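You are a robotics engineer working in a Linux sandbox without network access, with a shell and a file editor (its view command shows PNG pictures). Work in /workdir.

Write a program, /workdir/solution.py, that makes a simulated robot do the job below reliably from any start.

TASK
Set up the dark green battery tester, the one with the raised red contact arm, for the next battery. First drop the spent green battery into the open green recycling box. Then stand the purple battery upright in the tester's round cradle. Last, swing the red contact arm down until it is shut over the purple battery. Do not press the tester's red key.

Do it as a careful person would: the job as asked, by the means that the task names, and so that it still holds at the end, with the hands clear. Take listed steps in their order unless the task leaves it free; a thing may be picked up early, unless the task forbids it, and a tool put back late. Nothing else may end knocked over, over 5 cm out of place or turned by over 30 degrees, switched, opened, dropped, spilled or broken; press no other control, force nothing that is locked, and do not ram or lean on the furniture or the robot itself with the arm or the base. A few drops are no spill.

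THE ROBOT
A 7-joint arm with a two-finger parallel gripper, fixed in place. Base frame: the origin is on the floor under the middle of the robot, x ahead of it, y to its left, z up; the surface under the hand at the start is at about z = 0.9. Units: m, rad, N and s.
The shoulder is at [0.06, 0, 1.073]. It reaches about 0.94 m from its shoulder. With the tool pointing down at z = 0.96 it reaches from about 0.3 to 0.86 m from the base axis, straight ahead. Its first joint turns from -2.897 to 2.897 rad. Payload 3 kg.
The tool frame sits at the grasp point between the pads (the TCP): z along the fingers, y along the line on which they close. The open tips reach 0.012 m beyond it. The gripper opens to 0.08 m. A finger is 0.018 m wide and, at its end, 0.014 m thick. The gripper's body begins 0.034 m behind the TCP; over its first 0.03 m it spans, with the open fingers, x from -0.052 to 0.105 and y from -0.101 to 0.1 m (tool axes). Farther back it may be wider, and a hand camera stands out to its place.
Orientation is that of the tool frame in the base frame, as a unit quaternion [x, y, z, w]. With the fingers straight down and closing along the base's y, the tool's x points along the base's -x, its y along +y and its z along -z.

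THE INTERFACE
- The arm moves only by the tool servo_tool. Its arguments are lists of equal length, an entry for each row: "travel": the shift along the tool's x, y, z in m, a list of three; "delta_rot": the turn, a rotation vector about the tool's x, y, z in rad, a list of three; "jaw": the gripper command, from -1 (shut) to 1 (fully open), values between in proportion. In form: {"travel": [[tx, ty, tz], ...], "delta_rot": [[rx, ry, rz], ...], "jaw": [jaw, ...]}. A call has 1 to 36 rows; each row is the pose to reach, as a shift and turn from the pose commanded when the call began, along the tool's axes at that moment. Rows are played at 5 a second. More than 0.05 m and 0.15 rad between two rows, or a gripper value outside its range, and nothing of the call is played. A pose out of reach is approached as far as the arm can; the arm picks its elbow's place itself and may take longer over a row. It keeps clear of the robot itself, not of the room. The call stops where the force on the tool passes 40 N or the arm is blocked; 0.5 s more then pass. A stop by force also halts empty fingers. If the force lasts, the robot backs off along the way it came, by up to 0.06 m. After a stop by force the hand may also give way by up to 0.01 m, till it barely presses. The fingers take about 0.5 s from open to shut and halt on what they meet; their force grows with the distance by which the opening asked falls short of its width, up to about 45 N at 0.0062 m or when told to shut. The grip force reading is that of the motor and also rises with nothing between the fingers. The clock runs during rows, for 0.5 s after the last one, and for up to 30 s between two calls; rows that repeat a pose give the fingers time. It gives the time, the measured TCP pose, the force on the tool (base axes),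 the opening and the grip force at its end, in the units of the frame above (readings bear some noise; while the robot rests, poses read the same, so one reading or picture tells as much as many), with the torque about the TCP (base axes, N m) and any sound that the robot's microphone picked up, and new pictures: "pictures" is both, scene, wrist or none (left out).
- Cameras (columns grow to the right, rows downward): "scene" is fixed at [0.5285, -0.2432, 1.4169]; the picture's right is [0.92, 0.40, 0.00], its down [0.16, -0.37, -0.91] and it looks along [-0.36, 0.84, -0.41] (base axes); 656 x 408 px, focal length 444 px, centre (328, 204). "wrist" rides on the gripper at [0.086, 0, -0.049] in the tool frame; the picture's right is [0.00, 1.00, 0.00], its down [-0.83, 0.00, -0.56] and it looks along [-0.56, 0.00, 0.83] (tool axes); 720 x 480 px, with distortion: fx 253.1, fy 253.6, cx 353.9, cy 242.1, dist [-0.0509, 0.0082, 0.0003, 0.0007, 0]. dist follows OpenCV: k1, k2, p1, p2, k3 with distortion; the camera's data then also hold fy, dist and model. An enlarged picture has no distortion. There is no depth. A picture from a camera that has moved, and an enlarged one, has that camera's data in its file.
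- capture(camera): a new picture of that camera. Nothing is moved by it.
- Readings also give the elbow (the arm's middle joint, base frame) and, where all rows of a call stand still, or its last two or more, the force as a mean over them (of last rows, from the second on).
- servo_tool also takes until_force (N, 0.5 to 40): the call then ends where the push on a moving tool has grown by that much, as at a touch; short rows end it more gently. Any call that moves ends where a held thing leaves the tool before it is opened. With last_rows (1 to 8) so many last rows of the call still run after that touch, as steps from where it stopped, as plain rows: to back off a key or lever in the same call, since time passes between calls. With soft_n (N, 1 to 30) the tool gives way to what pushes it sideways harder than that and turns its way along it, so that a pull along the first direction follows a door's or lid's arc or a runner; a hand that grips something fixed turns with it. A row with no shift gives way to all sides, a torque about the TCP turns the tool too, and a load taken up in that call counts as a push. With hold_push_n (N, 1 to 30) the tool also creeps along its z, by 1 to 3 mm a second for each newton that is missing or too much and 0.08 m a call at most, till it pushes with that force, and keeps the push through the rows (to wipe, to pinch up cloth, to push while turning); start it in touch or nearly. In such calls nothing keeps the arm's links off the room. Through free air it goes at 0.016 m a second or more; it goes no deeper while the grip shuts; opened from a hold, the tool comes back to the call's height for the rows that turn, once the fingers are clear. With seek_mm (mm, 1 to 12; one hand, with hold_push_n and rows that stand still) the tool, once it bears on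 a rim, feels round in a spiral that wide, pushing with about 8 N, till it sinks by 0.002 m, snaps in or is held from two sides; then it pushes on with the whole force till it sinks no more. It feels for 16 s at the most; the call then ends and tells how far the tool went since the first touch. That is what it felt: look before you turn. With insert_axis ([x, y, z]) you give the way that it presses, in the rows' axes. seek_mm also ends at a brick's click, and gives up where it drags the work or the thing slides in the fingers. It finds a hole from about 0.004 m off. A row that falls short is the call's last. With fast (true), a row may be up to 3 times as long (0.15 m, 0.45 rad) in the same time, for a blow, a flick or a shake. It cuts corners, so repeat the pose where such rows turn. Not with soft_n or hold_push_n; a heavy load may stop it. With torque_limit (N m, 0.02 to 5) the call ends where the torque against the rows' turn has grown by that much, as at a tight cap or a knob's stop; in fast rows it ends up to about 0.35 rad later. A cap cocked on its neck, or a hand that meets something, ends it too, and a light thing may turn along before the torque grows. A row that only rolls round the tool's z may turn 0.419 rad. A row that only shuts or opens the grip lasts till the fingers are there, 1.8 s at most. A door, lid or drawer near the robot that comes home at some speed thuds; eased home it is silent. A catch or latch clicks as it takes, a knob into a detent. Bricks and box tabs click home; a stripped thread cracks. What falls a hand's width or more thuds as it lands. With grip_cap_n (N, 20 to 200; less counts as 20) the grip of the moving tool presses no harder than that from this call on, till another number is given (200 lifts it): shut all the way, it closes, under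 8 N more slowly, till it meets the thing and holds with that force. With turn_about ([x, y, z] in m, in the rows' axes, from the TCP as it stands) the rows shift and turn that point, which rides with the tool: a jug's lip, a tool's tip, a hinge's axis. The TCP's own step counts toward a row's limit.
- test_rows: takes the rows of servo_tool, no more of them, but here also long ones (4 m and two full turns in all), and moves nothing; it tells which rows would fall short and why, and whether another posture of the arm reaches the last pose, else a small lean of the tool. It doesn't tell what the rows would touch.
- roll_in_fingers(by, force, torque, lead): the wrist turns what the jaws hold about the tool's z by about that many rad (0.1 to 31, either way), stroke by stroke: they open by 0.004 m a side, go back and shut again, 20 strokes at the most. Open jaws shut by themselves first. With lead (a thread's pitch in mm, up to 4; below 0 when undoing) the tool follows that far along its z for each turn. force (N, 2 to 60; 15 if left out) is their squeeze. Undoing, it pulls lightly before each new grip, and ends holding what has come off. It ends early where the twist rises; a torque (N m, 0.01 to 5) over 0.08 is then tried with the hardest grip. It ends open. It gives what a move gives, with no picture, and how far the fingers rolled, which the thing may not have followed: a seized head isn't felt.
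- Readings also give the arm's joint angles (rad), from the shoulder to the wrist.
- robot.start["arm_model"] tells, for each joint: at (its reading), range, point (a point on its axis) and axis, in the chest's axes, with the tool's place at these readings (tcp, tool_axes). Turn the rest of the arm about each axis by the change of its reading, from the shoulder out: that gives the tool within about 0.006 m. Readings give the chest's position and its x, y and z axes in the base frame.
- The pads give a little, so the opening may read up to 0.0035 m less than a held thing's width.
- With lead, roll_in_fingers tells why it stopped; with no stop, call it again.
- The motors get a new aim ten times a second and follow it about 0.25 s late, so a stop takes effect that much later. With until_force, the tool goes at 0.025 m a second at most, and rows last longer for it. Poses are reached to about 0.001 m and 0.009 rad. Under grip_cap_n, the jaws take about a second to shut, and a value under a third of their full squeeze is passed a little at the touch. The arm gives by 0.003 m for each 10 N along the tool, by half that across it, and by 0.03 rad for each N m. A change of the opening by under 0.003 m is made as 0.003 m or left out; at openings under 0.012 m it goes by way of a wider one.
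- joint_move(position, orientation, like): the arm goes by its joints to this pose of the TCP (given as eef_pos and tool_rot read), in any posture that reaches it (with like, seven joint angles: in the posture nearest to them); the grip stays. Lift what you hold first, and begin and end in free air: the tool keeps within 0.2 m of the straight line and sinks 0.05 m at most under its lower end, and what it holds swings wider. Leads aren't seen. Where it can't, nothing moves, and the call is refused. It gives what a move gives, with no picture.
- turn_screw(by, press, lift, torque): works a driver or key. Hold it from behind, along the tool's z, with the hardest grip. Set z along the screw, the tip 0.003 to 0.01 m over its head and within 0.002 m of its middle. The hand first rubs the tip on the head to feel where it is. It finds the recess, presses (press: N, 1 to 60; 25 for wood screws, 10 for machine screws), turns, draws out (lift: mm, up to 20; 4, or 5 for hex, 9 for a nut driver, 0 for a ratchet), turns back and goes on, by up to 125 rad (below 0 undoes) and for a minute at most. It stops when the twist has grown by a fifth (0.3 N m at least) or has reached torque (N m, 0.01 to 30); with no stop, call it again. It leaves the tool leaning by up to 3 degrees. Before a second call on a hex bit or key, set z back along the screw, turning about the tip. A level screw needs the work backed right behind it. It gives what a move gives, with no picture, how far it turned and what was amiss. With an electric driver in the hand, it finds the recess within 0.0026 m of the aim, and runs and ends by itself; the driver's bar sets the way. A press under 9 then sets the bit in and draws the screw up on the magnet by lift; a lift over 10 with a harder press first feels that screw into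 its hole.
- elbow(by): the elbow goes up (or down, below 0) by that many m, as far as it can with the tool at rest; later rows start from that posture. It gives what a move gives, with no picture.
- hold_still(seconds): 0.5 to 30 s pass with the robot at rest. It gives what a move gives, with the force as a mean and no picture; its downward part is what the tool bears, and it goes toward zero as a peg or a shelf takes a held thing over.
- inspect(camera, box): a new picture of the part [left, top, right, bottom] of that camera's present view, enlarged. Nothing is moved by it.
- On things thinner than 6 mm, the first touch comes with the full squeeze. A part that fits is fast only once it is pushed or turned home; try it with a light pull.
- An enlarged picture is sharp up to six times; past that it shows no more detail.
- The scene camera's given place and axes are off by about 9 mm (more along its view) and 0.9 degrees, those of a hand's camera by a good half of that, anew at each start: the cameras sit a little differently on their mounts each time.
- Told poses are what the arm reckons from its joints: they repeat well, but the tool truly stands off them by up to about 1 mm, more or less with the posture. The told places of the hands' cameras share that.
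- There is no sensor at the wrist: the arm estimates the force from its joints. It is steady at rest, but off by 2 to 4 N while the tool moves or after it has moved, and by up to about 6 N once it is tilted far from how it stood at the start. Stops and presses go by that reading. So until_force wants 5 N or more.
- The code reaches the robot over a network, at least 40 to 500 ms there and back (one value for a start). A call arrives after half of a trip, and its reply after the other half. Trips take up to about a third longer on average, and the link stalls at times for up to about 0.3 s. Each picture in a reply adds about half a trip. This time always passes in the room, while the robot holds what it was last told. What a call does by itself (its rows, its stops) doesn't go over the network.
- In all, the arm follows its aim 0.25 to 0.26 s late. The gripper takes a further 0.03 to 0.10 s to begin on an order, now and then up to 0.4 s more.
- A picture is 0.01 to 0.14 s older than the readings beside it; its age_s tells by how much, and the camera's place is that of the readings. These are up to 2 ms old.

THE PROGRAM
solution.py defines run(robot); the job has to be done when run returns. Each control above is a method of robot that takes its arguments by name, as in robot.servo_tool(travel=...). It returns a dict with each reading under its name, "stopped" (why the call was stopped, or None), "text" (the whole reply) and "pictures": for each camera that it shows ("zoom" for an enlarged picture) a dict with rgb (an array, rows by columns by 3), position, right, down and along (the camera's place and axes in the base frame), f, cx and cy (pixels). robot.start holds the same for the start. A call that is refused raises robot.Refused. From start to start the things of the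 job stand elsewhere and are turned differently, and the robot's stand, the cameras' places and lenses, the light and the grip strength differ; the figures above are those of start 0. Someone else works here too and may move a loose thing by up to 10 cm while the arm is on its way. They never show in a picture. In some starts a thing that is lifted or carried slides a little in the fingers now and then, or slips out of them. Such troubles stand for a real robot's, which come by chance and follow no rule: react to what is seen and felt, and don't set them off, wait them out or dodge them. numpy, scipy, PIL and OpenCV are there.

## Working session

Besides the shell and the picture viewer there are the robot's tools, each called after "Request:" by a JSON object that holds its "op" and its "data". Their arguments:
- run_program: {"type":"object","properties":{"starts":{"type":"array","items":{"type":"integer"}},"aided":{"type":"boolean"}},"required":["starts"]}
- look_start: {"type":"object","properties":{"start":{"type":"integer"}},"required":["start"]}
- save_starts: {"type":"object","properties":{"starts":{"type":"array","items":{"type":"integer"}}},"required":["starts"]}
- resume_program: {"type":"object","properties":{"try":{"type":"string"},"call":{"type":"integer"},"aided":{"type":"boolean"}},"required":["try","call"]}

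Start 0 reads:
clock: 0.0
eef_pos: [0.171, 0.4542, 1.2609]
tool_rot: [0.0, 1.0, 0.0, 0.0]
wrist_force: [0.0, 0.0, 0.0]
ft_torque: [0.0, 0.0, 0.0]
width: 0.08
grip_force: 0.0
joint angles: [1.292, -0.278, 0.033, 1.885, 0.009, 1.534, 1.323]
elbow: [0.055, -0.0067, 1.399]
chest position: [-0.0, -0.0002, 1.073]
chest axes: [[1.0, 0.0, 0.0], [0.0, 1.0, 0.0], [0.0, 0.0, 1.0]]
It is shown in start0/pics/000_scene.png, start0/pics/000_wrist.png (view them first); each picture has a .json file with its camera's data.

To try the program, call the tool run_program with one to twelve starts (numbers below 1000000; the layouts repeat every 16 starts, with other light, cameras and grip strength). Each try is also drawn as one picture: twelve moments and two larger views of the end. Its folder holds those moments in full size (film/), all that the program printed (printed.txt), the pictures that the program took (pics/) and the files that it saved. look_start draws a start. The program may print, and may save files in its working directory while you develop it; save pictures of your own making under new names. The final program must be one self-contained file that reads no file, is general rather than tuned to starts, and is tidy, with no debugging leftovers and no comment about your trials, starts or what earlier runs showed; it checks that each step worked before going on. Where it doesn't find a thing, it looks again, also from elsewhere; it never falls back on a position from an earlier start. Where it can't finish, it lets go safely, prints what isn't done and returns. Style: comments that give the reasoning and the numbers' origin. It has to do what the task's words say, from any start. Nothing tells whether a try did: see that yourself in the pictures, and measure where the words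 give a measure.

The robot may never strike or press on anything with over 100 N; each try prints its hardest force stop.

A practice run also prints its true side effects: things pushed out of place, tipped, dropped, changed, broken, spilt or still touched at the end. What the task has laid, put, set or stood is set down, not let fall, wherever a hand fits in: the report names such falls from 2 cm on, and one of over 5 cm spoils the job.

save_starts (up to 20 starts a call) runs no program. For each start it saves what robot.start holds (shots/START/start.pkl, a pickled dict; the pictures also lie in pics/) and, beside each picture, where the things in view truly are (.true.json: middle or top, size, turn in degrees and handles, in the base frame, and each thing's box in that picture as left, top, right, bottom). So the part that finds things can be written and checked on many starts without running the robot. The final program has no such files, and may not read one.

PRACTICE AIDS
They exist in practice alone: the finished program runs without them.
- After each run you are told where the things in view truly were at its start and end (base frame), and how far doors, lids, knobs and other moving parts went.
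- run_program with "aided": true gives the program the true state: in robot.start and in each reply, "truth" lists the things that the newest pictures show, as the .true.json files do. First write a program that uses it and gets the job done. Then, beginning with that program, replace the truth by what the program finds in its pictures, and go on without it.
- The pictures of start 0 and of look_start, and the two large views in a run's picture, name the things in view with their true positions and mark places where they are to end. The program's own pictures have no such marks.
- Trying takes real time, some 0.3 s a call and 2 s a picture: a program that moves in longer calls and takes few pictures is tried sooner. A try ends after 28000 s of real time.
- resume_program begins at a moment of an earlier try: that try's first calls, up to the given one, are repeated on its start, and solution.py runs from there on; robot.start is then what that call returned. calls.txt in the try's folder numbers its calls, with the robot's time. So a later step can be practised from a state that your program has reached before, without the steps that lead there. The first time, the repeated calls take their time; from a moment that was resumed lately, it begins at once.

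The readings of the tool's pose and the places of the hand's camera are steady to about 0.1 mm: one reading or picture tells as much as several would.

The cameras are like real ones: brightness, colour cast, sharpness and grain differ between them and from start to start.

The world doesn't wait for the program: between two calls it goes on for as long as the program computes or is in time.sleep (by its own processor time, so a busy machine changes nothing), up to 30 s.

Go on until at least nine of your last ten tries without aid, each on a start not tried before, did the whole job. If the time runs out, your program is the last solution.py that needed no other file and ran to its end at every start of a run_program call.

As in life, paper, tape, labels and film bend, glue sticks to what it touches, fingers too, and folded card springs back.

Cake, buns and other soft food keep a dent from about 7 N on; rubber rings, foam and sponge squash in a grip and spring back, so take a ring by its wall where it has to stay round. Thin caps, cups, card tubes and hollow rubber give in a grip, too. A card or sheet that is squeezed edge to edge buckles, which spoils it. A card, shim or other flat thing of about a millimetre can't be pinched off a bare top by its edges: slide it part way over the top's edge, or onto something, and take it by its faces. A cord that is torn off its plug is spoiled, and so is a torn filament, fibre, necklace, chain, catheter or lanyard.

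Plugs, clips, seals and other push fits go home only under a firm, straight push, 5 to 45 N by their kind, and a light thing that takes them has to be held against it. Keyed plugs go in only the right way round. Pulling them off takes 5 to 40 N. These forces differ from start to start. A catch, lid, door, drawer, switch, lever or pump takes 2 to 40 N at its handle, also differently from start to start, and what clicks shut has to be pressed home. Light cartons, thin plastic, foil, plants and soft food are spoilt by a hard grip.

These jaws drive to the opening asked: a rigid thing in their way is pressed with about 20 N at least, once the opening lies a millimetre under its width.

```bash
cd /workdir; ls -laR . | head -50; cat start0/pics/*.json; nproc; python3 -V
```

```text
.:
total 16
drwxr-xr-x  4 agent agent 4096 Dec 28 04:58 .
drwxr-xr-x 22 root  root  4096 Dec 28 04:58 ..
drwxr-xr-x  2 agent agent 4096 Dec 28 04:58 pics
drwxr-xr-x  3 agent agent 4096 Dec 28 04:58 start0

./pics:
total 8
drwxr-xr-x 2 agent agent 4096 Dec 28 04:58 .
drwxr-xr-x 4 agent agent 4096 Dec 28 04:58 ..

./start0:
total 12
drwxr-xr-x 3 agent agent 4096 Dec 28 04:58 .
drwxr-xr-x 4 agent agent 4096 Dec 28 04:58 ..
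drwxr-xr-x 2 agent agent 4096 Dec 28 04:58 pics

./start0/pics:
total 856
drwxr-xr-x 2 agent agent   4096 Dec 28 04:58 .
drwxr-xr-x 3 agent agent   4096 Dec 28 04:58 ..
-rw-r--r-- 1 agent agent    197 Jan  1  1970 000_scene.json
-rw-r--r-- 1 agent agent 386343 Jan  1  1970 000_scene.png
-rw-r--r-- 1 agent agent    273 Jan  1  1970 000_wrist.json
-rw-r--r-- 1 agent agent 469548 Jan  1  1970 000_wrist.png
{"position": [0.5285, -0.2432, 1.4169], "right": [0.9171, 0.3987, 0.0], "down": [0.1629, -0.3748, -0.9127], "along": [-0.3639, 0.837, -0.4087], "f": 444.4, "cx": 328.0, "cy": 204.0, "age_s": 0.036}{"position": [0.0855, 0.4538, 1.3093], "right": [0.0008, 1.0, 0.0012], "down": [0.8273, -0.0013, 0.5618], "along": [0.5618, 0.0005, -0.8273], "f": 253.1, "cx": 353.9, "cy": 242.1, "fy": 253.6, "dist": [-0.0509, 0.0082, 0.0003, 0.0007, 0], "model": "radial", "age_s": 0.026}2
Python 3.13.15
```

View /workdir/start0/pics/000_scene.png

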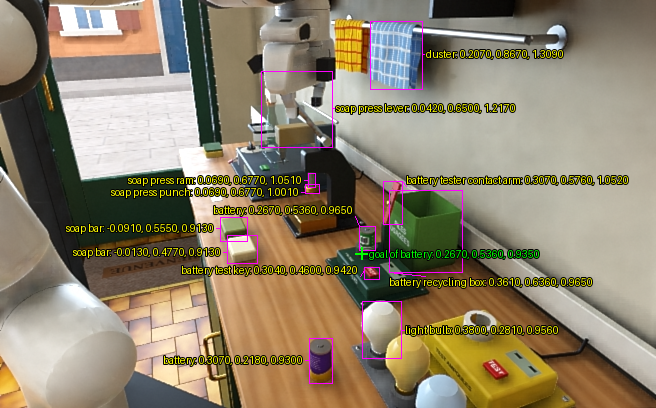

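View /workdir/start0/pics/000_wrist.png

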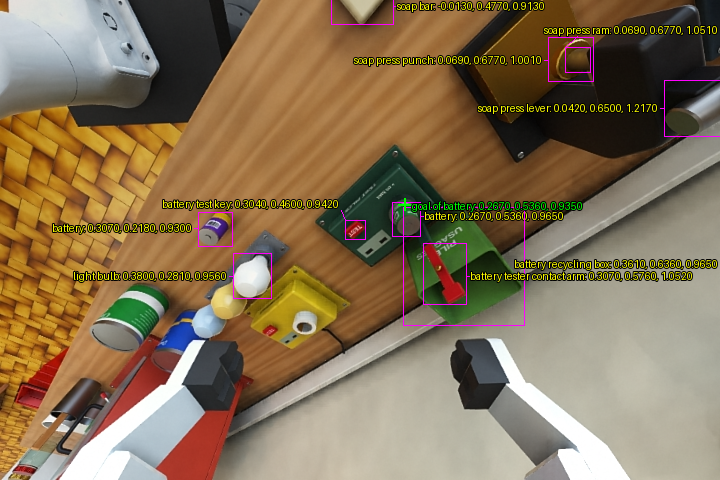

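Request:
{"op": "save_starts", "data": {"starts": [0,1,2,3,4,5,6,7,8,9,10,11,12,13,14,15]}}

```text
shots/0: start.pkl, pics/000_scene.true.json, pics/000_wrist.true.json
shots/1: start.pkl, pics/000_scene.true.json, pics/000_wrist.true.json
shots/2: start.pkl, pics/000_scene.true.json, pics/000_wrist.true.json
shots/3: start.pkl, pics/000_scene.true.json, pics/000_wrist.true.json
shots/4: start.pkl, pics/000_scene.true.json, pics/000_wrist.true.json
shots/5: start.pkl, pics/000_scene.true.json, pics/000_wrist.true.json
shots/6: start.pkl, pics/000_scene.true.json, pics/000_wrist.true.json
shots/7: start.pkl, pics/000_scene.true.json, pics/000_wrist.true.json
shots/8: start.pkl, pics/000_scene.true.json, pics/000_wrist.true.json
shots/9: start.pkl, pics/000_scene.true.json, pics/000_wrist.true.json
shots/10: start.pkl, pics/000_scene.true.json, pics/000_wrist.true.json
shots/11: start.pkl, pics/000_scene.true.json, pics/000_wrist.true.json
shots/12: start.pkl, pics/000_scene.true.json, pics/000_wrist.true.json
shots/13: start.pkl, pics/000_scene.true.json, pics/000_wrist.true.json
shots/14: start.pkl, pics/000_scene.true.json, pics/000_wrist.true.json
shots/15: start.pkl, pics/000_scene.true.json, pics/000_wrist.true.json
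```

```bash
cd /workdir; ls -R shots/0; cat shots/0/pics/*.true.json; python3 -c "
import pickle
d=pickle.load(open('shots/0/start.pkl','rb'))
for k,v in d.items():
    if k=='pictures':
        for c,p in v.items():
            print(c,{a:(b if a!='rgb' else b.shape) for a,b in p.items()})
    else: print(k,v)
"; pip list 2>/dev/null
```

```text
shots/0:
pics
start.pkl

shots/0/pics:
000_scene.json
000_scene.png
000_scene.true.json
000_wrist.json
000_wrist.png
000_wrist.true.json
{"time_s": 0.0, "things": [{"name": "battery", "centre": [0.267, 0.536, 0.965], "size": [0.033, 0.033, 0.06], "yaw": -135.0, "tilt": 0, "foot_top_z": [0.935, 0.995], "box": [359, 226, 375, 250]}, {"name": "battery recycling box", "centre": [0.361, 0.636, 0.965], "size": [0.13, 0.11, 0.13], "yaw": -47.0, "tilt": 0, "foot_top_z": [0.9, 1.03], "box": [389, 190, 462, 272]}, {"name": "battery", "centre": [0.307, 0.218, 0.93], "size": [0.033, 0.033, 0.06], "yaw": 119.0, "tilt": 0, "foot_top_z": [0.9, 0.96], "box": [309, 338, 332, 383]}, {"name": "battery cradle", "top": [0.267, 0.536, 0.935], "size": [0.037, 0.037], "yaw": -45.0}, {"name": "battery tester contact arm", "centre": [0.307, 0.576, 1.052], "handles": [[0.313, 0.581, 1.081]], "moves": "turns", "axis": [-0.71, 0.71, 0.0], "pivot": [0.298, 0.566, 1.004], "now": 105.0, "shut_open": [0.0, 105.0], "box": [383, 181, 402, 224]}, {"name": "soap press lever", "centre": [0.042, 0.65, 1.217], "handles": [[0.011, 0.619, 1.274]], "moves": "turns", "axis": [0.71, -0.71, 0.0], "pivot": [0.094, 0.702, 1.122], "now": -0.0, "shut_open": [0.0, 55.0], "box": [261, 71, 332, 147]}, {"name": "soap press ram", "centre": [0.069, 0.677, 1.051], "moves": "slides", "axis": [0.0, 0.0, -1.0], "now": 0.0, "shut_open": [0.0, 0.037], "box": [308, 173, 315, 187]}, {"name":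 "battery test key", "centre": [0.304, 0.46, 0.942], "handles": [[0.304, 0.46, 0.946]], "moves": "slides", "axis": [0.0, 0.0, -1.0], "now": -0.0, "shut_open": [0.0, 0.003], "box": [364, 267, 379, 279]}, {"name": "soap press punch", "centre": [0.069, 0.677, 1.001], "moves": "slides", "axis": [0.0, 0.0, 1.0], "now": -0.0, "shut_open": [0.0, 0.01], "box": [305, 184, 319, 193]}, {"name": "soap bar", "centre": [-0.013, 0.477, 0.913], "size": [0.08, 0.055, 0.026], "yaw": -45.0, "tilt": 0, "foot_top_z": [0.9, 0.926], "box": [227, 235, 257, 263]}, {"name": "light bulb", "centre": [0.38, 0.281, 0.956], "size": [0.06, 0.06, 0.106], "yaw": -135.0, "tilt": 0, "foot_top_z": [0.903, 1.009], "box": [362, 301, 401, 358]}, {"name": "duster", "centre": [0.207, 0.867, 1.309], "corners": [[0.273, 0.784, 1.369], [0.29, 0.803, 1.345], [0.139, 0.95, 1.242], [0.124, 0.936, 1.252]], "top_z": 1.383, "own_corners": [[0.125, 0.938, 1.238], [0.271, 0.789, 1.242], [0.284, 0.801, 1.24], [0.139, 0.95, 1.242]], "lies_open": 0.13, "box": [370, 21, 422, 89]}, {"name": "soap bar", "centre": [-0.091, 0.555, 0.913], "size": [0.08, 0.055, 0.026], "yaw": -45.0, "tilt": 0, "foot_top_z": [0.9, 0.926], "box": [220, 217, 247, 241]}]}{"time_s": 0.0, "things": [{"name": "battery", "centre": [0.267, 0.536, 0.965], "size": [0.033, 0.033, 0.06], "yaw": -135.0, "tilt": 0, "foot_top_z": [0.935, 0.995], "box": [392, 202, 420, 236]}, {"name": "battery recycling box", "centre": [0.361, 0.636, 0.965], "size": [0.13, 0.11, 0.13], "yaw": -47.0, "tilt": 0, "foot_top_z": [0.9, 1.03], "box": [403, 207, 524, 325]}, {"name": "battery", "centre": [0.307, 0.218, 0.93], "size": [0.033, 0.033, 0.06], "yaw": 119.0, "tilt": 0, "foot_top_z": [0.9, 0.96], "box": [198, 212, 232, 246]}, {"name": "battery cradle", "top": [0.267, 0.536, 0.935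], "size": [0.037, 0.037], "yaw": -45.0}, {"name": "battery tester contact arm", "centre": [0.307, 0.576, 1.052], "handles": [[0.313, 0.581, 1.081]], "moves": "turns", "axis": [-0.71, 0.71, 0.0], "pivot": [0.298, 0.566, 1.004], "now": 105.0, "shut_open": [0.0, 105.0], "box": [423, 243, 466, 304]}, {"name": "soap press lever", "centre": [0.042, 0.65, 1.217], "handles": [[0.011, 0.619, 1.274]], "moves": "turns", "axis": [0.71, -0.71, 0.0], "pivot": [0.094, 0.702, 1.122], "now": -0.0, "shut_open": [0.0, 55.0], "box": [664, 80, 723, 136]}, {"name": "soap press ram", "centre": [0.069, 0.677, 1.051], "moves": "slides", "axis": [0.0, 0.0, -1.0], "now": 0.0, "shut_open": [0.0, 0.037], "box": [565, 47, 590, 72]}, {"name": "battery test key", "centre": [0.304, 0.46, 0.942], "handles": [[0.304, 0.46, 0.946]], "moves": "slides", "axis": [0.0, 0.0, -1.0], "now": -0.0, "shut_open": [0.0, 0.003], "box": [345, 220, 365, 239]}, {"name": "soap press punch", "centre": [0.069, 0.677, 1.001], "moves": "slides", "axis": [0.0, 0.0, 1.0], "now": -0.0, "shut_open": [0.0, 0.01], "box": [548, 37, 593, 81]}, {"name": "soap bar", "centre": [-0.013, 0.477, 0.913], "size": [0.08, 0.055, 0.026], "yaw": -45.0, "tilt": 0, "foot_top_z": [0.9, 0.926], "box": [331, -12, 393, 24]}, {"name": "light bulb", "centre": [0.38, 0.281, 0.956], "size": [0.06, 0.06, 0.106], "yaw": -135.0, "tilt": 0, "foot_top_z": [0.903, 1.009], "box": [233, 253, 271, 298]}, {"name": "duster", "centre": [0.207, 0.867, 1.309], "corners": [[0.273, 0.784, 1.369], [0.29, 0.803, 1.345], [0.139, 0.95, 1.242], [0.124, 0.936, 1.252]], "top_z": 1.383, "own_corners": [[0.125, 0.938, 1.238], [0.271, 0.789, 1.242], [0.284, 0.801, 1.24], [0.139, 0.95, 1.242]], "lies_open": 0.13}, {"name": "soap bar", "centre": [-0.091, 0.555, 0.913], "size": [0.08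, 0.055, 0.026], "yaw": -45.0, "tilt": 0, "foot_top_z": [0.9, 0.926]}]}stopped None
text clock: 0.0
eef_pos: [0.171, 0.4542, 1.2609]
tool_rot: [0.0, 1.0, 0.0, 0.0]
wrist_force: [0.0, 0.0, 0.0]
ft_torque: [0.0, 0.0, 0.0]
width: 0.08
grip_force: 0.0
joint angles: [1.292, -0.278, 0.033, 1.885, 0.009, 1.534, 1.323]
elbow: [0.055, -0.0067, 1.399]
chest position: [-0.0, -0.0002, 1.073]
chest axes: [[1.0, 0.0, 0.0], [0.0, 1.0, 0.0], [0.0, 0.0, 1.0]]
clock 0.0
eef_pos [0.171, 0.4542, 1.2609]
tool_rot [0.0, 1.0, 0.0, 0.0]
wrist_force [0.0, 0.0, 0.0]
ft_torque [0.0, 0.0, 0.0]
width 0.08
grip_force 0.0
joint angles [1.292, -0.278, 0.033, 1.885, 0.009, 1.534, 1.323]
elbow [0.055, -0.0067, 1.399]
chest position [-0.0, -0.0002, 1.073]
chest axes [[1.0, 0.0, 0.0], [0.0, 1.0, 0.0], [0.0, 0.0, 1.0]]
scene {'position': array([ 0.5285, -0.2432,  1.4169]), 'right': array([0.9171, 0.3987, 0.    ]), 'down': array([ 0.1629, -0.3748, -0.9127]), 'along': array([-0.3639,  0.837 , -0.4087]), 'f': 444.4, 'cx': 328.0, 'cy': 204.0, 'age_s': 0.036, 'rgb': (408, 656, 3)}
wrist {'position': array([0.0855, 0.4538, 1.3093]), 'right': array([8.0e-04, 1.0e+00, 1.2e-03]), 'down': array([ 0.8273, -0.0013,  0.5618]), 'along': array([ 5.618e-01,  5.000e-04, -8.273e-01]), 'f': 253.1, 'cx': 353.9, 'cy': 242.1, 'fy': 253.6, 'dist': array([-0.0509,  0.0082,  0.0003,  0.0007,  0.    ]), 'model': 'radial', 'age_s': 0.026, 'rgb': (480, 720, 3)}
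arm_model {'at': [1.29172, -0.27838, 0.03264, 1.88565, 0.0089, 1.5338, 1.32279], 'range': [[-2.86234, 2.86234], [-1.72788, 1.72788], [-2.86234, 2.86234], [0.10472, 3.03687], [-2.86234, 2.86234], [-0.57596, 3.12414], [-3.64774, 2.07694]], 'point': [[0.06, 0.0, 0.0], [0.06, 0.0, 0.0], [0.0361, -0.0835, 0.3038], [0.0553, -0.0065, 0.3265], [0.1496, 0.3686, 0.3949], [0.1496, 0.3686, 0.3949], [0.1712, 0.454, 0.2879]], 'axis': [[0.0, 0.0, 1.0], [-0.9613, 0.2755, 0.0], [-0.0757, -0.2641, 0.9615], [-0.9694, 0.2451, -0.009], [0.2453, 0.9688, -0.0366], [-0.9694, 0.2455, -0.0001], [0.0002, 0.0004, -1.0]], 'slides': [False, False, False, False, False, False, False], 'tcp': [0.1712, 0.454, 0.1879], 'tool_axes': [[-1.0, 0.0, -0.0002], [0.0, 1.0, 0.0004], [0.0002, 0.0004, -1.0]]}
```

```bash
cd /workdir; cat > tab.py <<'E'
import pickle,json,numpy as np,cv2,sys
for s in range(16):
    d=pickle.load(open(f'shots/{s}/start.pkl','rb'))
    print('== ',s,d['eef_pos'],d['tool_rot'],d['joint angles'],'chest',d['chest position'],'scene',d['scene']['position'],d['scene']['along'],d['scene']['f'])
    seen=set()
    for c in ['scene','wrist']:
        for t in json.load(open(f'shots/{s}/pics/000_{c}.true.json'))['things']:
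            key=(t['name'],str(t.get('centre')))
            if key in seen: continue
            seen.add(key)
            if 'batter' in t['name']:
                print('   ',c,{k:v for k,v in t.items() if k not in('box','moves','tilt')})
            else: print('      other',t['name'],t.get('centre'),t.get('size'))
E
python3 tab.py
```

```text
Traceback (most recent call last):
  File "/workdir/tab.py", line 4, in <module>
    print('== ',s,d['eef_pos'],d['tool_rot'],d['joint angles'],'chest',d['chest position'],'scene',d['scene']['position'],d['scene']['along'],d['scene']['f'])
                                                                                                   ~^^^^^^^^^
KeyError: 'scene'
```

```bash
cd /workdir; mkdir -p v; python3 -c "
import pickle,numpy as np,cv2
for g in range(4):
    rows=[]
    for s in range(4*g,4*g+4):
        d=pickle.load(open(f'shots/{s}/start.pkl','rb'))
        a=d['scene']['rgb'];b=d['wrist']['rgb']
        a=cv2.resize(a,(772,480))
        im=np.hstack([a,b]).copy();cv2.putText(im,str(s),(10,30),0,1,(255,255,0),2)
        rows.append(im)
    cv2.imwrite(f'v/m{g}.png',np.vstack(rows)[:,:,::-1])
"
```

```text
Traceback (most recent call last):
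  File "<string>", line 7, in <module>
    a=d['scene']['rgb'];b=d['wrist']['rgb']
      ~^^^^^^^^^
KeyError: 'scene'
```

```bash
cd /workdir; sed -i "s/d\['scene'\]/d['pictures']['scene']/g" tab.py; python3 tab.py; python3 -c "
import pickle,numpy as np,cv2
for g in range(4):
    rows=[]
    for s in range(4*g,4*g+4):
        d=pickle.load(open(f'shots/{s}/start.pkl','rb'))['pictures']
        a=d['scene']['rgb'];b=d['wrist']['rgb']
        a=cv2.resize(a,(772,480))
        im=np.hstack([a,b]).copy();cv2.putText(im,str(s),(10,30),0,1,(255,255,0),2)
        rows.append(im)
    cv2.imwrite(f'v/m{g}.png',np.vstack(rows)[:,:,::-1])
"
```

```text
==  0 [0.171, 0.4542, 1.2609] [0.0, 1.0, 0.0, 0.0] [1.292, -0.278, 0.033, 1.885, 0.009, 1.534, 1.323] chest [-0.0, -0.0002, 1.073] scene [ 0.5285 -0.2432  1.4169] [-0.3639  0.837  -0.4087] 444.4
    scene {'name': 'battery', 'centre': [0.267, 0.536, 0.965], 'size': [0.033, 0.033, 0.06], 'yaw': -135.0, 'foot_top_z': [0.935, 0.995]}
    scene {'name': 'battery recycling box', 'centre': [0.361, 0.636, 0.965], 'size': [0.13, 0.11, 0.13], 'yaw': -47.0, 'foot_top_z': [0.9, 1.03]}
    scene {'name': 'battery', 'centre': [0.307, 0.218, 0.93], 'size': [0.033, 0.033, 0.06], 'yaw': 119.0, 'foot_top_z': [0.9, 0.96]}
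    scene {'name': 'battery cradle', 'top': [0.267, 0.536, 0.935], 'size': [0.037, 0.037], 'yaw': -45.0}
    scene {'name': 'battery tester contact arm', 'centre': [0.307, 0.576, 1.052], 'handles': [[0.313, 0.581, 1.081]], 'axis': [-0.71, 0.71, 0.0], 'pivot': [0.298, 0.566, 1.004], 'now': 105.0, 'shut_open': [0.0, 105.0]}
      other soap press lever [0.042, 0.65, 1.217] None
      other soap press ram [0.069, 0.677, 1.051] None
    scene {'name': 'battery test key', 'centre': [0.304, 0.46, 0.942], 'handles': [[0.304, 0.46, 0.946]], 'axis': [0.0, 0.0, -1.0], 'now': -0.0, 'shut_open': [0.0, 0.003]}
      other soap press punch [0.069, 0.677, 1.001] None
      other soap bar [-0.013, 0.477, 0.913] [0.08, 0.055, 0.026]
      other light bulb [0.38, 0.281, 0.956] [0.06, 0.06, 0.106]
      other duster [0.207, 0.867, 1.309] None
      other soap bar [-0.091, 0.555, 0.913] [0.08, 0.055, 0.026]
==  1 [0.3057, 0.3965, 1.2801] [0.0, 1.0, 0.0, 0.0] [0.965, -0.269, 0.044, 1.827, 0.012, 1.585, 1.005] chest [-0.0, -0.0001, 1.073] scene [-0.3761  0.5122  1.3708] [ 0.94   -0.1399 -0.3113] 526.4
    scene {'name': 'battery', 'centre': [0.267, 0.536, 0.965], 'size': [0.033, 0.033, 0.06], 'yaw': -135.0, 'foot_top_z': [0.935, 0.995]}
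    scene {'name': 'battery recycling box', 'centre': [0.486, 0.536, 0.965], 'size': [0.13, 0.11, 0.13], 'yaw': -45.0, 'foot_top_z': [0.9, 1.03]}
    scene {'name': 'battery', 'centre': [0.228, 0.312, 0.93], 'size': [0.033, 0.033, 0.06], 'yaw': -177.0, 'foot_top_z': [0.9, 0.96]}
    scene {'name': 'battery cradle', 'top': [0.267, 0.536, 0.935], 'size': [0.037, 0.037], 'yaw': -45.0}
    scene {'name': 'battery tester contact arm', 'centre': [0.307, 0.576, 1.052], 'handles': [[0.313, 0.581, 1.081]], 'axis': [-0.71, 0.71, 0.0], 'pivot': [0.298, 0.566, 1.004], 'now': 105.0, 'shut_open': [0.0, 105.0]}
      other light bulb [0.38, 0.281, 0.956] [0.06, 0.06, 0.106]
    scene {'name': 'battery test key', 'centre': [0.304, 0.46, 0.942], 'handles': [[0.304, 0.46, 0.946]], 'axis': [0.0, 0.0, -1.0], 'now': -0.0, 'shut_open': [0.0, 0.003]}
      other soap press lever [0.042, 0.65, 1.217] None
      other light bulb [0.437, 0.225, 0.956] [0.06, 0.06, 0.106]
      other bulb test key [0.55, 0.274, 0.957] None
      other light bulb [0.494, 0.168, 0.956] [0.06, 0.06, 0.106]
      other soap press ram [0.069, 0.677, 1.051] None
==  2 [0.1037, 0.453, 1.2436] [0.0, 1.0, -0.001, 0.0] [1.239, -0.33, 0.194, 1.972, 0.063, 1.496, 1.419] chest [0.0, -0.0001, 1.073] scene [ 0.4936 -0.2841  1.3933] [-0.2737  0.884  -0.3791] 455.4
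    scene {'name': 'battery', 'centre': [0.267, 0.536, 0.965], 'size': [0.033, 0.033, 0.06], 'yaw': -135.0, 'foot_top_z': [0.935, 0.995]}
    scene {'name': 'battery recycling box', 'centre': [0.46, 0.563, 0.965], 'size': [0.13, 0.11, 0.13], 'yaw': -45.0, 'foot_top_z': [0.9, 1.03]}
    scene {'name': 'battery', 'centre': [0.264, 0.198, 0.93], 'size': [0.033, 0.033, 0.06], 'yaw': -60.0, 'foot_top_z': [0.9, 0.96]}
    scene {'name': 'battery cradle', 'top': [0.267, 0.536, 0.935], 'size': [0.037, 0.037], 'yaw': -45.0}
    scene {'name': 'battery tester contact arm', 'centre': [0.307, 0.576, 1.052], 'handles': [[0.313, 0.581, 1.081]], 'axis': [-0.71, 0.71, 0.0], 'pivot': [0.298, 0.566, 1.004], 'now': 105.0, 'shut_open': [0.0, 105.0]}
      other soap press lever [0.042, 0.65, 1.217] None
      other soap press ram [0.069, 0.677, 1.051] None
      other soap press punch [0.069, 0.677, 1.001] None
      other soap bar [0.018, 0.446, 0.913] [0.08, 0.055, 0.026]
    scene {'name': 'battery test key', 'centre': [0.304, 0.46, 0.942], 'handles': [[0.304, 0.46, 0.946]], 'axis': [0.0, 0.0, -1.0], 'now': -0.0, 'shut_open': [0.0, 0.003]}
      other soap bar [-0.06, 0.524, 0.913] [0.08, 0.055, 0.026]
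      other light bulb [0.38, 0.281, 0.956] [0.06, 0.06, 0.106]
      other duster [0.207, 0.867, 1.309] None
==  3 [0.4234, 0.2371, 1.2534] [0.0, 1.0, 0.0, 0.0] [0.52, -0.384, 0.045, 2.004, 0.017, 1.522, 0.562] chest [-0.0002, 0.0, 1.0729] scene [-0.6503  0.8654  1.4479] [ 0.8834 -0.3656 -0.2932] 560.5
    scene {'name': 'battery', 'centre': [0.303, 0.571, 0.965], 'size': [0.033, 0.033, 0.06], 'yaw': -135.0, 'foot_top_z': [0.935, 0.995]}
    scene {'name': 'battery recycling box', 'centre': [0.494, 0.599, 0.965], 'size': [0.13, 0.11, 0.13], 'yaw': -45.0, 'foot_top_z': [0.9, 1.03]}
    scene {'name': 'battery', 'centre': [0.11, 0.332, 0.93], 'size': [0.033, 0.033, 0.06], 'yaw': -135.0, 'foot_top_z': [0.9, 0.96]}
    scene {'name': 'battery cradle', 'top': [0.303, 0.571, 0.935], 'size': [0.037, 0.037], 'yaw': -45.0}
    scene {'name': 'battery tester contact arm', 'centre': [0.342, 0.611, 1.052], 'handles': [[0.348, 0.617, 1.081]], 'axis': [-0.71, 0.71, 0.0], 'pivot': [0.333, 0.602, 1.004], 'now': 105.0, 'shut_open': [0.0, 105.0]}
      other light bulb [0.472, 0.26, 0.956] [0.06, 0.06, 0.106]
      other light bulb [0.416, 0.317, 0.956] [0.06, 0.06, 0.106]
      other light bulb [0.529, 0.204, 0.956] [0.06, 0.06, 0.106]
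      other bulb test key [0.585, 0.31, 0.957] None
      other soap cube [0.57, 0.44, 1.533] [0.068, 0.066, 0.066]
      other soap cube [0.643, 0.374, 1.533] [0.068, 0.066, 0.066]
      other paint tin [0.628, 0.105, 0.956] [0.092, 0.09, 0.112]
      other paint tin [0.543, 0.02, 0.956] [0.092, 0.09, 0.112]
      other soap cube [0.502, 0.51, 1.533] [0.068, 0.066, 0.066]
      other soap cube [0.711, 0.304, 1.533] [0.068, 0.066, 0.066]
    scene {'name': 'battery test key', 'centre': [0.339, 0.495, 0.942], 'handles': [[0.339, 0.495, 0.946]], 'axis': [0.0, 0.0, -1.0], 'now': -0.0, 'shut_open': [0.0, 0.003]}
==  4 [0.2908, 0.433, 1.2961] [0.001, 1.0, 0.0, 0.0] [1.028, -0.182, 0.045, 1.695, 0.009, 1.628, 1.075] chest [-0.0001, 0.0, 1.0729] scene [-0.392   0.549   1.4187] [ 0.8977 -0.2214 -0.381 ] 560.5
    scene {'name': 'battery', 'centre': [0.267, 0.536, 0.965], 'size': [0.033, 0.033, 0.06], 'yaw': -135.0, 'foot_top_z': [0.935, 0.995]}
    scene {'name': 'battery recycling box', 'centre': [0.492, 0.53, 0.965], 'size': [0.13, 0.11, 0.13], 'yaw': -45.0, 'foot_top_z': [0.9, 1.03]}
    scene {'name': 'battery', 'centre': [0.303, 0.129, 0.93], 'size': [0.033, 0.033, 0.06], 'yaw': -66.0, 'foot_top_z': [0.9, 0.96]}
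    scene {'name': 'battery cradle', 'top': [0.267, 0.536, 0.935], 'size': [0.037, 0.037], 'yaw': -45.0}
    scene {'name': 'battery tester contact arm', 'centre': [0.307, 0.576, 1.052], 'handles': [[0.313, 0.581, 1.081]], 'axis': [-0.71, 0.71, 0.0], 'pivot': [0.298, 0.566, 1.004], 'now': 105.0, 'shut_open': [0.0, 105.0]}
      other soap press lever [0.042, 0.65, 1.217] None
    scene {'name': 'battery test key', 'centre': [0.304, 0.46, 0.942], 'handles': [[0.304, 0.46, 0.946]], 'axis': [0.0, 0.0, -1.0], 'now': -0.0, 'shut_open': [0.0, 0.003]}
      other light bulb [0.38, 0.281, 0.956] [0.06, 0.06, 0.106]
      other soap press ram [0.069, 0.677, 1.051] None
      other light bulb [0.437, 0.225, 0.956] [0.06, 0.06, 0.106]
==  5 [0.3919, 0.1684, 1.3356] [0.0, 1.0, 0.0, 0.0] [0.319, -0.499, 0.099, 1.88, 0.049, 1.759, 0.415] chest [-0.0001, -0.0, 1.073] scene [ 0.1173 -0.6055  1.4246] [ 0.4777  0.7699 -0.4232] 433.6
    scene {'name': 'battery', 'centre': [0.618, 0.14, 0.965], 'size': [0.033, 0.033, 0.06], 'yaw': -180.0, 'foot_top_z': [0.935, 0.995]}
    scene {'name': 'battery recycling box', 'centre': [0.764, 0.029, 0.965], 'size': [0.13, 0.11, 0.13], 'yaw': 70.0, 'foot_top_z': [0.9, 1.03]}
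    scene {'name': 'battery', 'centre': [0.373, -0.18, 0.93], 'size': [0.033, 0.033, 0.06], 'yaw': 34.0, 'foot_top_z': [0.9, 0.96]}
    scene {'name': 'battery cradle', 'top': [0.618, 0.14, 0.935], 'size': [0.037, 0.037], 'yaw': -90.0}
    scene {'name': 'battery tester contact arm', 'centre': [0.674, 0.14, 1.052], 'handles': [[0.682, 0.14, 1.081]], 'axis': [0.0, 1.0, 0.0], 'pivot': [0.661, 0.14, 1.004], 'now': 105.0, 'shut_open': [0.0, 105.0]}
      other soap press lever [0.54, 0.38, 1.217] None
      other soap press ram [0.578, 0.38, 1.051] None
      other soap bar [0.378, 0.272, 0.913] [0.08, 0.055, 0.026]
      other soap press punch [0.578, 0.38, 1.001] None
==  6 [0.3043, 0.2586, 1.3257] [0.0, 1.0, 0.0, 0.0] [0.665, -0.557, 0.094, 1.95, 0.051, 1.747, 0.756] chest [0.0001, -0.0001, 1.073] scene [-0.2484  0.842   1.3353] [ 0.7771 -0.5671 -0.273 ] 514.7
    scene {'name': 'battery', 'centre': [0.267, 0.536, 0.965], 'size': [0.033, 0.033, 0.06], 'yaw': -135.0, 'foot_top_z': [0.935, 0.995]}
    scene {'name': 'battery recycling box', 'centre': [0.44, 0.57, 0.965], 'size': [0.13, 0.11, 0.13], 'yaw': -129.0, 'foot_top_z': [0.9, 1.03]}
    scene {'name': 'battery', 'centre': [0.311, 0.303, 0.93], 'size': [0.033, 0.033, 0.06], 'yaw': -145.0, 'foot_top_z': [0.9, 0.96]}
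    scene {'name': 'battery cradle', 'top': [0.267, 0.536, 0.935], 'size': [0.037, 0.037], 'yaw': -45.0}
    scene {'name': 'battery tester contact arm', 'centre': [0.307, 0.576, 1.052], 'handles': [[0.313, 0.581, 1.081]], 'axis': [-0.71, 0.71, 0.0], 'pivot': [0.298, 0.566, 1.004], 'now': 105.0, 'shut_open': [0.0, 105.0]}
      other light bulb [0.38, 0.281, 0.956] [0.06, 0.06, 0.106]
      other light bulb [0.437, 0.225, 0.956] [0.06, 0.06, 0.106]
      other light bulb [0.494, 0.168, 0.956] [0.06, 0.06, 0.106]
    scene {'name': 'battery test key', 'centre': [0.304, 0.46, 0.942], 'handles': [[0.304, 0.46, 0.946]], 'axis': [0.0, 0.0, -1.0], 'now': -0.0, 'shut_open': [0.0, 0.003]}
      other bulb test key [0.55, 0.274, 0.957] None
==  7 [0.0046, 0.4639, 1.2796] [0.0, 1.0, 0.001, 0.0] [0.735, -0.398, 0.749, 1.817, 0.267, 1.62, 1.456] chest [0.0, -0.0001, 1.0731] scene [ 0.7517 -0.0974  1.2947] [-0.6248  0.7519 -0.2104] 511.7
    scene {'name': 'battery', 'centre': [0.267, 0.536, 0.965], 'size': [0.033, 0.033, 0.06], 'yaw': -135.0, 'foot_top_z': [0.935, 0.995]}
    scene {'name': 'battery recycling box', 'centre': [0.486, 0.517, 0.965], 'size': [0.13, 0.11, 0.13], 'yaw': 105.0, 'foot_top_z': [0.9, 1.03]}
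    scene {'name': 'battery', 'centre': [0.217, 0.286, 0.93], 'size': [0.033, 0.033, 0.06], 'yaw': 131.0, 'foot_top_z': [0.9, 0.96]}
    scene {'name': 'battery cradle', 'top': [0.267, 0.536, 0.935], 'size': [0.037, 0.037], 'yaw': -45.0}
    scene {'name': 'battery tester contact arm', 'centre': [0.307, 0.576, 1.052], 'handles': [[0.313, 0.581, 1.081]], 'axis': [-0.71, 0.71, 0.0], 'pivot': [0.298, 0.566, 1.004], 'now': 105.0, 'shut_open': [0.0, 105.0]}
      other soap press lever [0.042, 0.65, 1.217] None
      other soap press ram [0.069, 0.677, 1.051] None
      other soap press punch [0.069, 0.677, 1.001] None
      other soap bar [0.011, 0.453, 0.913] [0.08, 0.055, 0.026]
      other soap bar [-0.067, 0.531, 0.913] [0.08, 0.055, 0.026]
==  8 [0.3498, 0.3053, 1.3355] [0.001, 1.0, -0.001, 0.001] [0.731, -0.354, 0.061, 1.759, 0.019, 1.737, 0.794] chest [0.0002, -0.0, 1.0732] scene [ 0.6199 -0.1809  1.3244] [-0.5033  0.8172 -0.2811] 487.6
    scene {'name': 'battery', 'centre': [0.267, 0.536, 0.965], 'size': [0.033, 0.033, 0.06], 'yaw': -135.0, 'foot_top_z': [0.935, 0.995]}
    scene {'name': 'battery recycling box', 'centre': [0.355, 0.658, 0.965], 'size': [0.13, 0.11, 0.13], 'yaw': 142.0, 'foot_top_z': [0.9, 1.03]}
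    scene {'name': 'battery', 'centre': [0.271, 0.278, 0.93], 'size': [0.033, 0.033, 0.06], 'yaw': -39.0, 'foot_top_z': [0.9, 0.96]}
    scene {'name': 'battery cradle', 'top': [0.267, 0.536, 0.935], 'size': [0.037, 0.037], 'yaw': -45.0}
    scene {'name': 'battery tester contact arm', 'centre': [0.307, 0.576, 1.052], 'handles': [[0.313, 0.581, 1.081]], 'axis': [-0.71, 0.71, 0.0], 'pivot': [0.298, 0.566, 1.004], 'now': 105.0, 'shut_open': [0.0, 105.0]}
      other light bulb [0.38, 0.281, 0.956] [0.06, 0.06, 0.106]
      other light bulb [0.437, 0.225, 0.956] [0.06, 0.06, 0.106]
      other light bulb [0.494, 0.168, 0.956] [0.06, 0.06, 0.106]
    scene {'name': 'battery test key', 'centre': [0.304, 0.46, 0.942], 'handles': [[0.304, 0.46, 0.946]], 'axis': [0.0, 0.0, -1.0], 'now': -0.0, 'shut_open': [0.0, 0.003]}
      other bulb test key [0.55, 0.274, 0.957] None
==  9 [0.39, 0.2473, 1.2756] [0.0, 1.0, 0.0, 0.0] [0.532, -0.436, 0.084, 1.99, 0.035, 1.587, 0.609] chest [0.0, -0.0001, 1.073] scene [-0.2441  0.8037  1.3761] [ 0.7744 -0.5495 -0.3137] 537.3
    scene {'name': 'battery', 'centre': [0.303, 0.501, 0.965], 'size': [0.033, 0.033, 0.06], 'yaw': -135.0, 'foot_top_z': [0.935, 0.995]}
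    scene {'name': 'battery recycling box', 'centre': [0.501, 0.511, 0.965], 'size': [0.13, 0.11, 0.13], 'yaw': -146.0, 'foot_top_z': [0.9, 1.03]}
    scene {'name': 'battery', 'centre': [0.361, 0.026, 0.93], 'size': [0.033, 0.033, 0.06], 'yaw': -26.0, 'foot_top_z': [0.9, 0.96]}
    scene {'name': 'battery cradle', 'top': [0.303, 0.501, 0.935], 'size': [0.037, 0.037], 'yaw': -45.0}
    scene {'name': 'battery tester contact arm', 'centre': [0.342, 0.54, 1.052], 'handles': [[0.348, 0.546, 1.081]], 'axis': [-0.71, 0.71, 0.0], 'pivot': [0.333, 0.531, 1.004], 'now': 105.0, 'shut_open': [0.0, 105.0]}
      other light bulb [0.416, 0.246, 0.956] [0.06, 0.06, 0.106]
      other light bulb [0.472, 0.19, 0.956] [0.06, 0.06, 0.106]
      other light bulb [0.529, 0.133, 0.956] [0.06, 0.06, 0.106]
      other bulb test key [0.585, 0.239, 0.957] None
    scene {'name': 'battery test key', 'centre': [0.339, 0.424, 0.942], 'handles': [[0.339, 0.424, 0.946]], 'axis': [0.0, 0.0, -1.0], 'now': -0.0, 'shut_open': [0.0, 0.003]}
==  10 [0.1847, 0.3922, 1.254] [0.0, 1.0, 0.0, 0.0] [1.241, -0.45, 0.017, 2.059, 0.007, 1.532, 1.257] chest [-0.0003, 0.0001, 1.073] scene [-0.7318  0.1624  1.6004] [ 0.8449  0.3569 -0.3985] 560.5
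    scene {'name': 'battery', 'centre': [0.16, 0.618, 0.965], 'size': [0.033, 0.033, 0.06], 'yaw': -90.0, 'foot_top_z': [0.935, 0.995]}
    scene {'name': 'battery recycling box', 'centre': [0.157, 0.77, 0.965], 'size': [0.13, 0.11, 0.13], 'yaw': -2.0, 'foot_top_z': [0.9, 1.03]}
    scene {'name': 'battery', 'centre': [0.418, 0.326, 0.93], 'size': [0.033, 0.033, 0.06], 'yaw': 58.0, 'foot_top_z': [0.9, 0.96]}
    scene {'name': 'battery cradle', 'top': [0.16, 0.618, 0.935], 'size': [0.037, 0.037], 'yaw': 0.0}
    scene {'name': 'battery tester contact arm', 'centre': [0.16, 0.674, 1.052], 'handles': [[0.16, 0.682, 1.081]], 'axis': [-1.0, 0.0, 0.0], 'pivot': [0.16, 0.661, 1.004], 'now': 105.0, 'shut_open': [0.0, 105.0]}
      other soap press lever [-0.08, 0.54, 1.217] None
      other soap bar [0.077, 0.378, 0.913] [0.08, 0.055, 0.026]
    scene {'name': 'battery test key', 'centre': [0.24, 0.59, 0.942], 'handles': [[0.24, 0.59, 0.946]], 'axis': [0.0, 0.0, -1.0], 'now': -0.0, 'shut_open': [0.0, 0.003]}
      other soap press ram [-0.08, 0.578, 1.051] None
      other light bulb [0.42, 0.518, 0.956] [0.06, 0.06, 0.106]
      other soap bar [-0.033, 0.378, 0.913] [0.08, 0.055, 0.026]
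      other soap press punch [-0.08, 0.578, 1.001] None
      other wax pot [0.187, 0.727, 1.545] [0.084, 0.08, 0.09]
      other light bulb [0.5, 0.518, 0.956] [0.06, 0.06, 0.106]
==  11 [0.2214, 0.4689, 1.3474] [0.0, 1.0, 0.0, 0.0] [1.215, -0.106, 0.023, 1.473, 0.002, 1.775, 1.237] chest [0.0, 0.0001, 1.073] scene [-0.7258  0.5133  1.334 ] [ 0.9801 -0.0888 -0.1776] 560.5
    scene {'name': 'battery', 'centre': [0.303, 0.501, 0.965], 'size': [0.033, 0.033, 0.06], 'yaw': -135.0, 'foot_top_z': [0.935, 0.995]}
    scene {'name': 'battery recycling box', 'centre': [0.488, 0.536, 0.965], 'size': [0.13, 0.11, 0.13], 'yaw': -37.0, 'foot_top_z': [0.9, 1.03]}
    scene {'name': 'battery', 'centre': [0.286, 0.317, 0.93], 'size': [0.033, 0.033, 0.06], 'yaw': 131.0, 'foot_top_z': [0.9, 0.96]}
    scene {'name': 'battery cradle', 'top': [0.303, 0.501, 0.935], 'size': [0.037, 0.037], 'yaw': -45.0}
    scene {'name': 'battery tester contact arm', 'centre': [0.342, 0.54, 1.052], 'handles': [[0.348, 0.546, 1.081]], 'axis': [-0.71, 0.71, 0.0], 'pivot': [0.333, 0.531, 1.004], 'now': 105.0, 'shut_open': [0.0, 105.0]}
      other soap press lever [0.078, 0.615, 1.217] None
      other wax pot [0.316, 0.638, 1.545] [0.084, 0.08, 0.09]
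      other wax pot [0.398, 0.559, 1.545] [0.084, 0.08, 0.09]
      other soap cube [0.502, 0.44, 1.533] [0.068, 0.066, 0.066]
      other soap press ram [0.105, 0.642, 1.051] None
      other duster [0.242, 0.831, 1.309] None
      other soap press punch [0.105, 0.642, 1.001] None
      other soap cube [0.571, 0.37, 1.533] [0.068, 0.066, 0.066]
    scene {'name': 'battery test key', 'centre': [0.339, 0.424, 0.942], 'handles': [[0.339, 0.424, 0.946]], 'axis': [0.0, 0.0, -1.0], 'now': -0.0, 'shut_open': [0.0, 0.003]}
==  12 [-0.023, 0.4312, 1.2527] [-0.001, 1.0, 0.0, 0.0] [0.911, -0.494, 0.646, 1.983, 0.288, 1.564, 1.494] chest [-0.0, -0.0002, 1.073] scene [-0.4184  0.71    1.3746] [ 0.906  -0.3191 -0.2782] 560.5
    scene {'name': 'battery', 'centre': [0.303, 0.571, 0.965], 'size': [0.033, 0.033, 0.06], 'yaw': -135.0, 'foot_top_z': [0.935, 0.995]}
    scene {'name': 'battery recycling box', 'centre': [0.521, 0.557, 0.965], 'size': [0.13, 0.11, 0.13], 'yaw': 35.0, 'foot_top_z': [0.9, 1.03]}
    scene {'name': 'battery', 'centre': [0.286, 0.439, 0.93], 'size': [0.033, 0.033, 0.06], 'yaw': -29.0, 'foot_top_z': [0.9, 0.96]}
    scene {'name': 'battery cradle', 'top': [0.303, 0.571, 0.935], 'size': [0.037, 0.037], 'yaw': -45.0}
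    scene {'name': 'battery tester contact arm', 'centre': [0.342, 0.611, 1.052], 'handles': [[0.348, 0.617, 1.081]], 'axis': [-0.71, 0.71, 0.0], 'pivot': [0.333, 0.602, 1.004], 'now': 105.0, 'shut_open': [0.0, 105.0]}
      other soap press lever [0.078, 0.686, 1.217] None
      other soap bar [0.021, 0.513, 0.913] [0.08, 0.055, 0.026]
      other soap press ram [0.105, 0.713, 1.051] None
      other soap bar [-0.057, 0.591, 0.913] [0.08, 0.055, 0.026]
      other soap press punch [0.105, 0.713, 1.001] None
==  13 [0.0065, 0.4854, 1.2479] [0.0, 1.0, 0.0, 0.0] [0.81, -0.312, 0.733, 1.855, 0.208, 1.524, 1.508] chest [-0.0, 0.0002, 1.0729] scene [ 0.4464 -0.2272  1.393 ] [-0.2288  0.9066 -0.3544] 504.7
    scene {'name': 'battery', 'centre': [0.267, 0.536, 0.965], 'size': [0.033, 0.033, 0.06], 'yaw': -135.0, 'foot_top_z': [0.935, 0.995]}
    scene {'name': 'battery recycling box', 'centre': [0.481, 0.528, 0.965], 'size': [0.13, 0.11, 0.13], 'yaw': 34.0, 'foot_top_z': [0.9, 1.03]}
    scene {'name': 'battery', 'centre': [0.128, 0.308, 0.93], 'size': [0.033, 0.033, 0.06], 'yaw': 2.0, 'foot_top_z': [0.9, 0.96]}
    scene {'name': 'battery cradle', 'top': [0.267, 0.536, 0.935], 'size': [0.037, 0.037], 'yaw': -45.0}
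    scene {'name': 'battery tester contact arm', 'centre': [0.307, 0.576, 1.052], 'handles': [[0.313, 0.581, 1.081]], 'axis': [-0.71, 0.71, 0.0], 'pivot': [0.298, 0.566, 1.004], 'now': 105.0, 'shut_open': [0.0, 105.0]}
      other soap press lever [0.042, 0.65, 1.217] None
      other soap press ram [0.069, 0.677, 1.051] None
      other soap press punch [0.069, 0.677, 1.001] None
      other soap bar [-0.016, 0.479, 0.913] [0.08, 0.055, 0.026]
      other soap bar [-0.093, 0.557, 0.913] [0.08, 0.055, 0.026]
    scene {'name': 'battery test key', 'centre': [0.304, 0.46, 0.942], 'handles': [[0.304, 0.46, 0.946]], 'axis': [0.0, 0.0, -1.0], 'now': -0.0, 'shut_open': [0.0, 0.003]}
      other duster [0.206, 0.867, 1.309] None
==  14 [0.2511, 0.3951, 1.3495] [0.0, 1.0, 0.0, 0.0] [1.051, -0.283, 0.054, 1.655, 0.016, 1.77, 1.107] chest [0.0002, -0.0001, 1.0729] scene [-1.0546  0.1329  1.6704] [ 0.8985  0.25   -0.3609] 560.5
    scene {'name': 'battery', 'centre': [0.232, 0.571, 0.965], 'size': [0.033, 0.033, 0.06], 'yaw': -135.0, 'foot_top_z': [0.935, 0.995]}
    scene {'name': 'battery recycling box', 'centre': [0.388, 0.616, 0.965], 'size': [0.13, 0.11, 0.13], 'yaw': -56.0, 'foot_top_z': [0.9, 1.03]}
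    scene {'name': 'battery', 'centre': [0.173, 0.427, 0.93], 'size': [0.033, 0.033, 0.06], 'yaw': -34.0, 'foot_top_z': [0.9, 0.96]}
    scene {'name': 'battery cradle', 'top': [0.232, 0.571, 0.935], 'size': [0.037, 0.037], 'yaw': -45.0}
    scene {'name': 'battery tester contact arm', 'centre': [0.271, 0.611, 1.052], 'handles': [[0.277, 0.617, 1.081]], 'axis': [-0.71, 0.71, 0.0], 'pivot': [0.262, 0.602, 1.004], 'now': 105.0, 'shut_open': [0.0, 105.0]}
      other soap cube [0.431, 0.51, 1.533] [0.068, 0.066, 0.066]
      other wax pot [0.328, 0.629, 1.545] [0.084, 0.08, 0.09]
      other wax pot [0.245, 0.708, 1.545] [0.084, 0.08, 0.09]
      other soap press lever [0.007, 0.686, 1.217] None
      other light bulb [0.345, 0.317, 0.956] [0.06, 0.06, 0.106]
    scene {'name': 'battery test key', 'centre': [0.269, 0.495, 0.942], 'handles': [[0.269, 0.495, 0.946]], 'axis': [0.0, 0.0, -1.0], 'now': -0.0, 'shut_open': [0.0, 0.003]}
      other light bulb [0.402, 0.26, 0.956] [0.06, 0.06, 0.106]
      other soap cube [0.64, 0.304, 1.533] [0.068, 0.066, 0.066]
      other wax pot [0.165, 0.789, 1.545] [0.084, 0.08, 0.09]
==  15 [0.2693, 0.3566, 1.3142] [0.0, 1.0, 0.001, 0.001] [0.974, -0.401, 0.049, 1.859, 0.017, 1.681, 1.021] chest [-0.0, -0.0001, 1.0729] scene [-0.3986  0.4296  1.2863] [ 0.9792 -0.0238 -0.2015] 550.2
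    scene {'name': 'battery', 'centre': [0.267, 0.536, 0.965], 'size': [0.033, 0.033, 0.06], 'yaw': -135.0, 'foot_top_z': [0.935, 0.995]}
    scene {'name': 'battery recycling box', 'centre': [0.434, 0.588, 0.965], 'size': [0.13, 0.11, 0.13], 'yaw': -45.0, 'foot_top_z': [0.9, 1.03]}
    scene {'name': 'battery', 'centre': [0.338, 0.198, 0.93], 'size': [0.033, 0.033, 0.06], 'yaw': -161.0, 'foot_top_z': [0.9, 0.96]}
    scene {'name': 'battery cradle', 'top': [0.267, 0.536, 0.935], 'size': [0.037, 0.037], 'yaw': -45.0}
    scene {'name': 'battery tester contact arm', 'centre': [0.307, 0.576, 1.052], 'handles': [[0.313, 0.581, 1.081]], 'axis': [-0.71, 0.71, 0.0], 'pivot': [0.298, 0.566, 1.004], 'now': 105.0, 'shut_open': [0.0, 105.0]}
      other light bulb [0.38, 0.281, 0.956] [0.06, 0.06, 0.106]
      other soap press lever [0.042, 0.65, 1.217] None
    scene {'name': 'battery test key', 'centre': [0.304, 0.46, 0.942], 'handles': [[0.304, 0.46, 0.946]], 'axis': [0.0, 0.0, -1.0], 'now': -0.0, 'shut_open': [0.0, 0.003]}
      other light bulb [0.437, 0.225, 0.956] [0.06, 0.06, 0.106]
```

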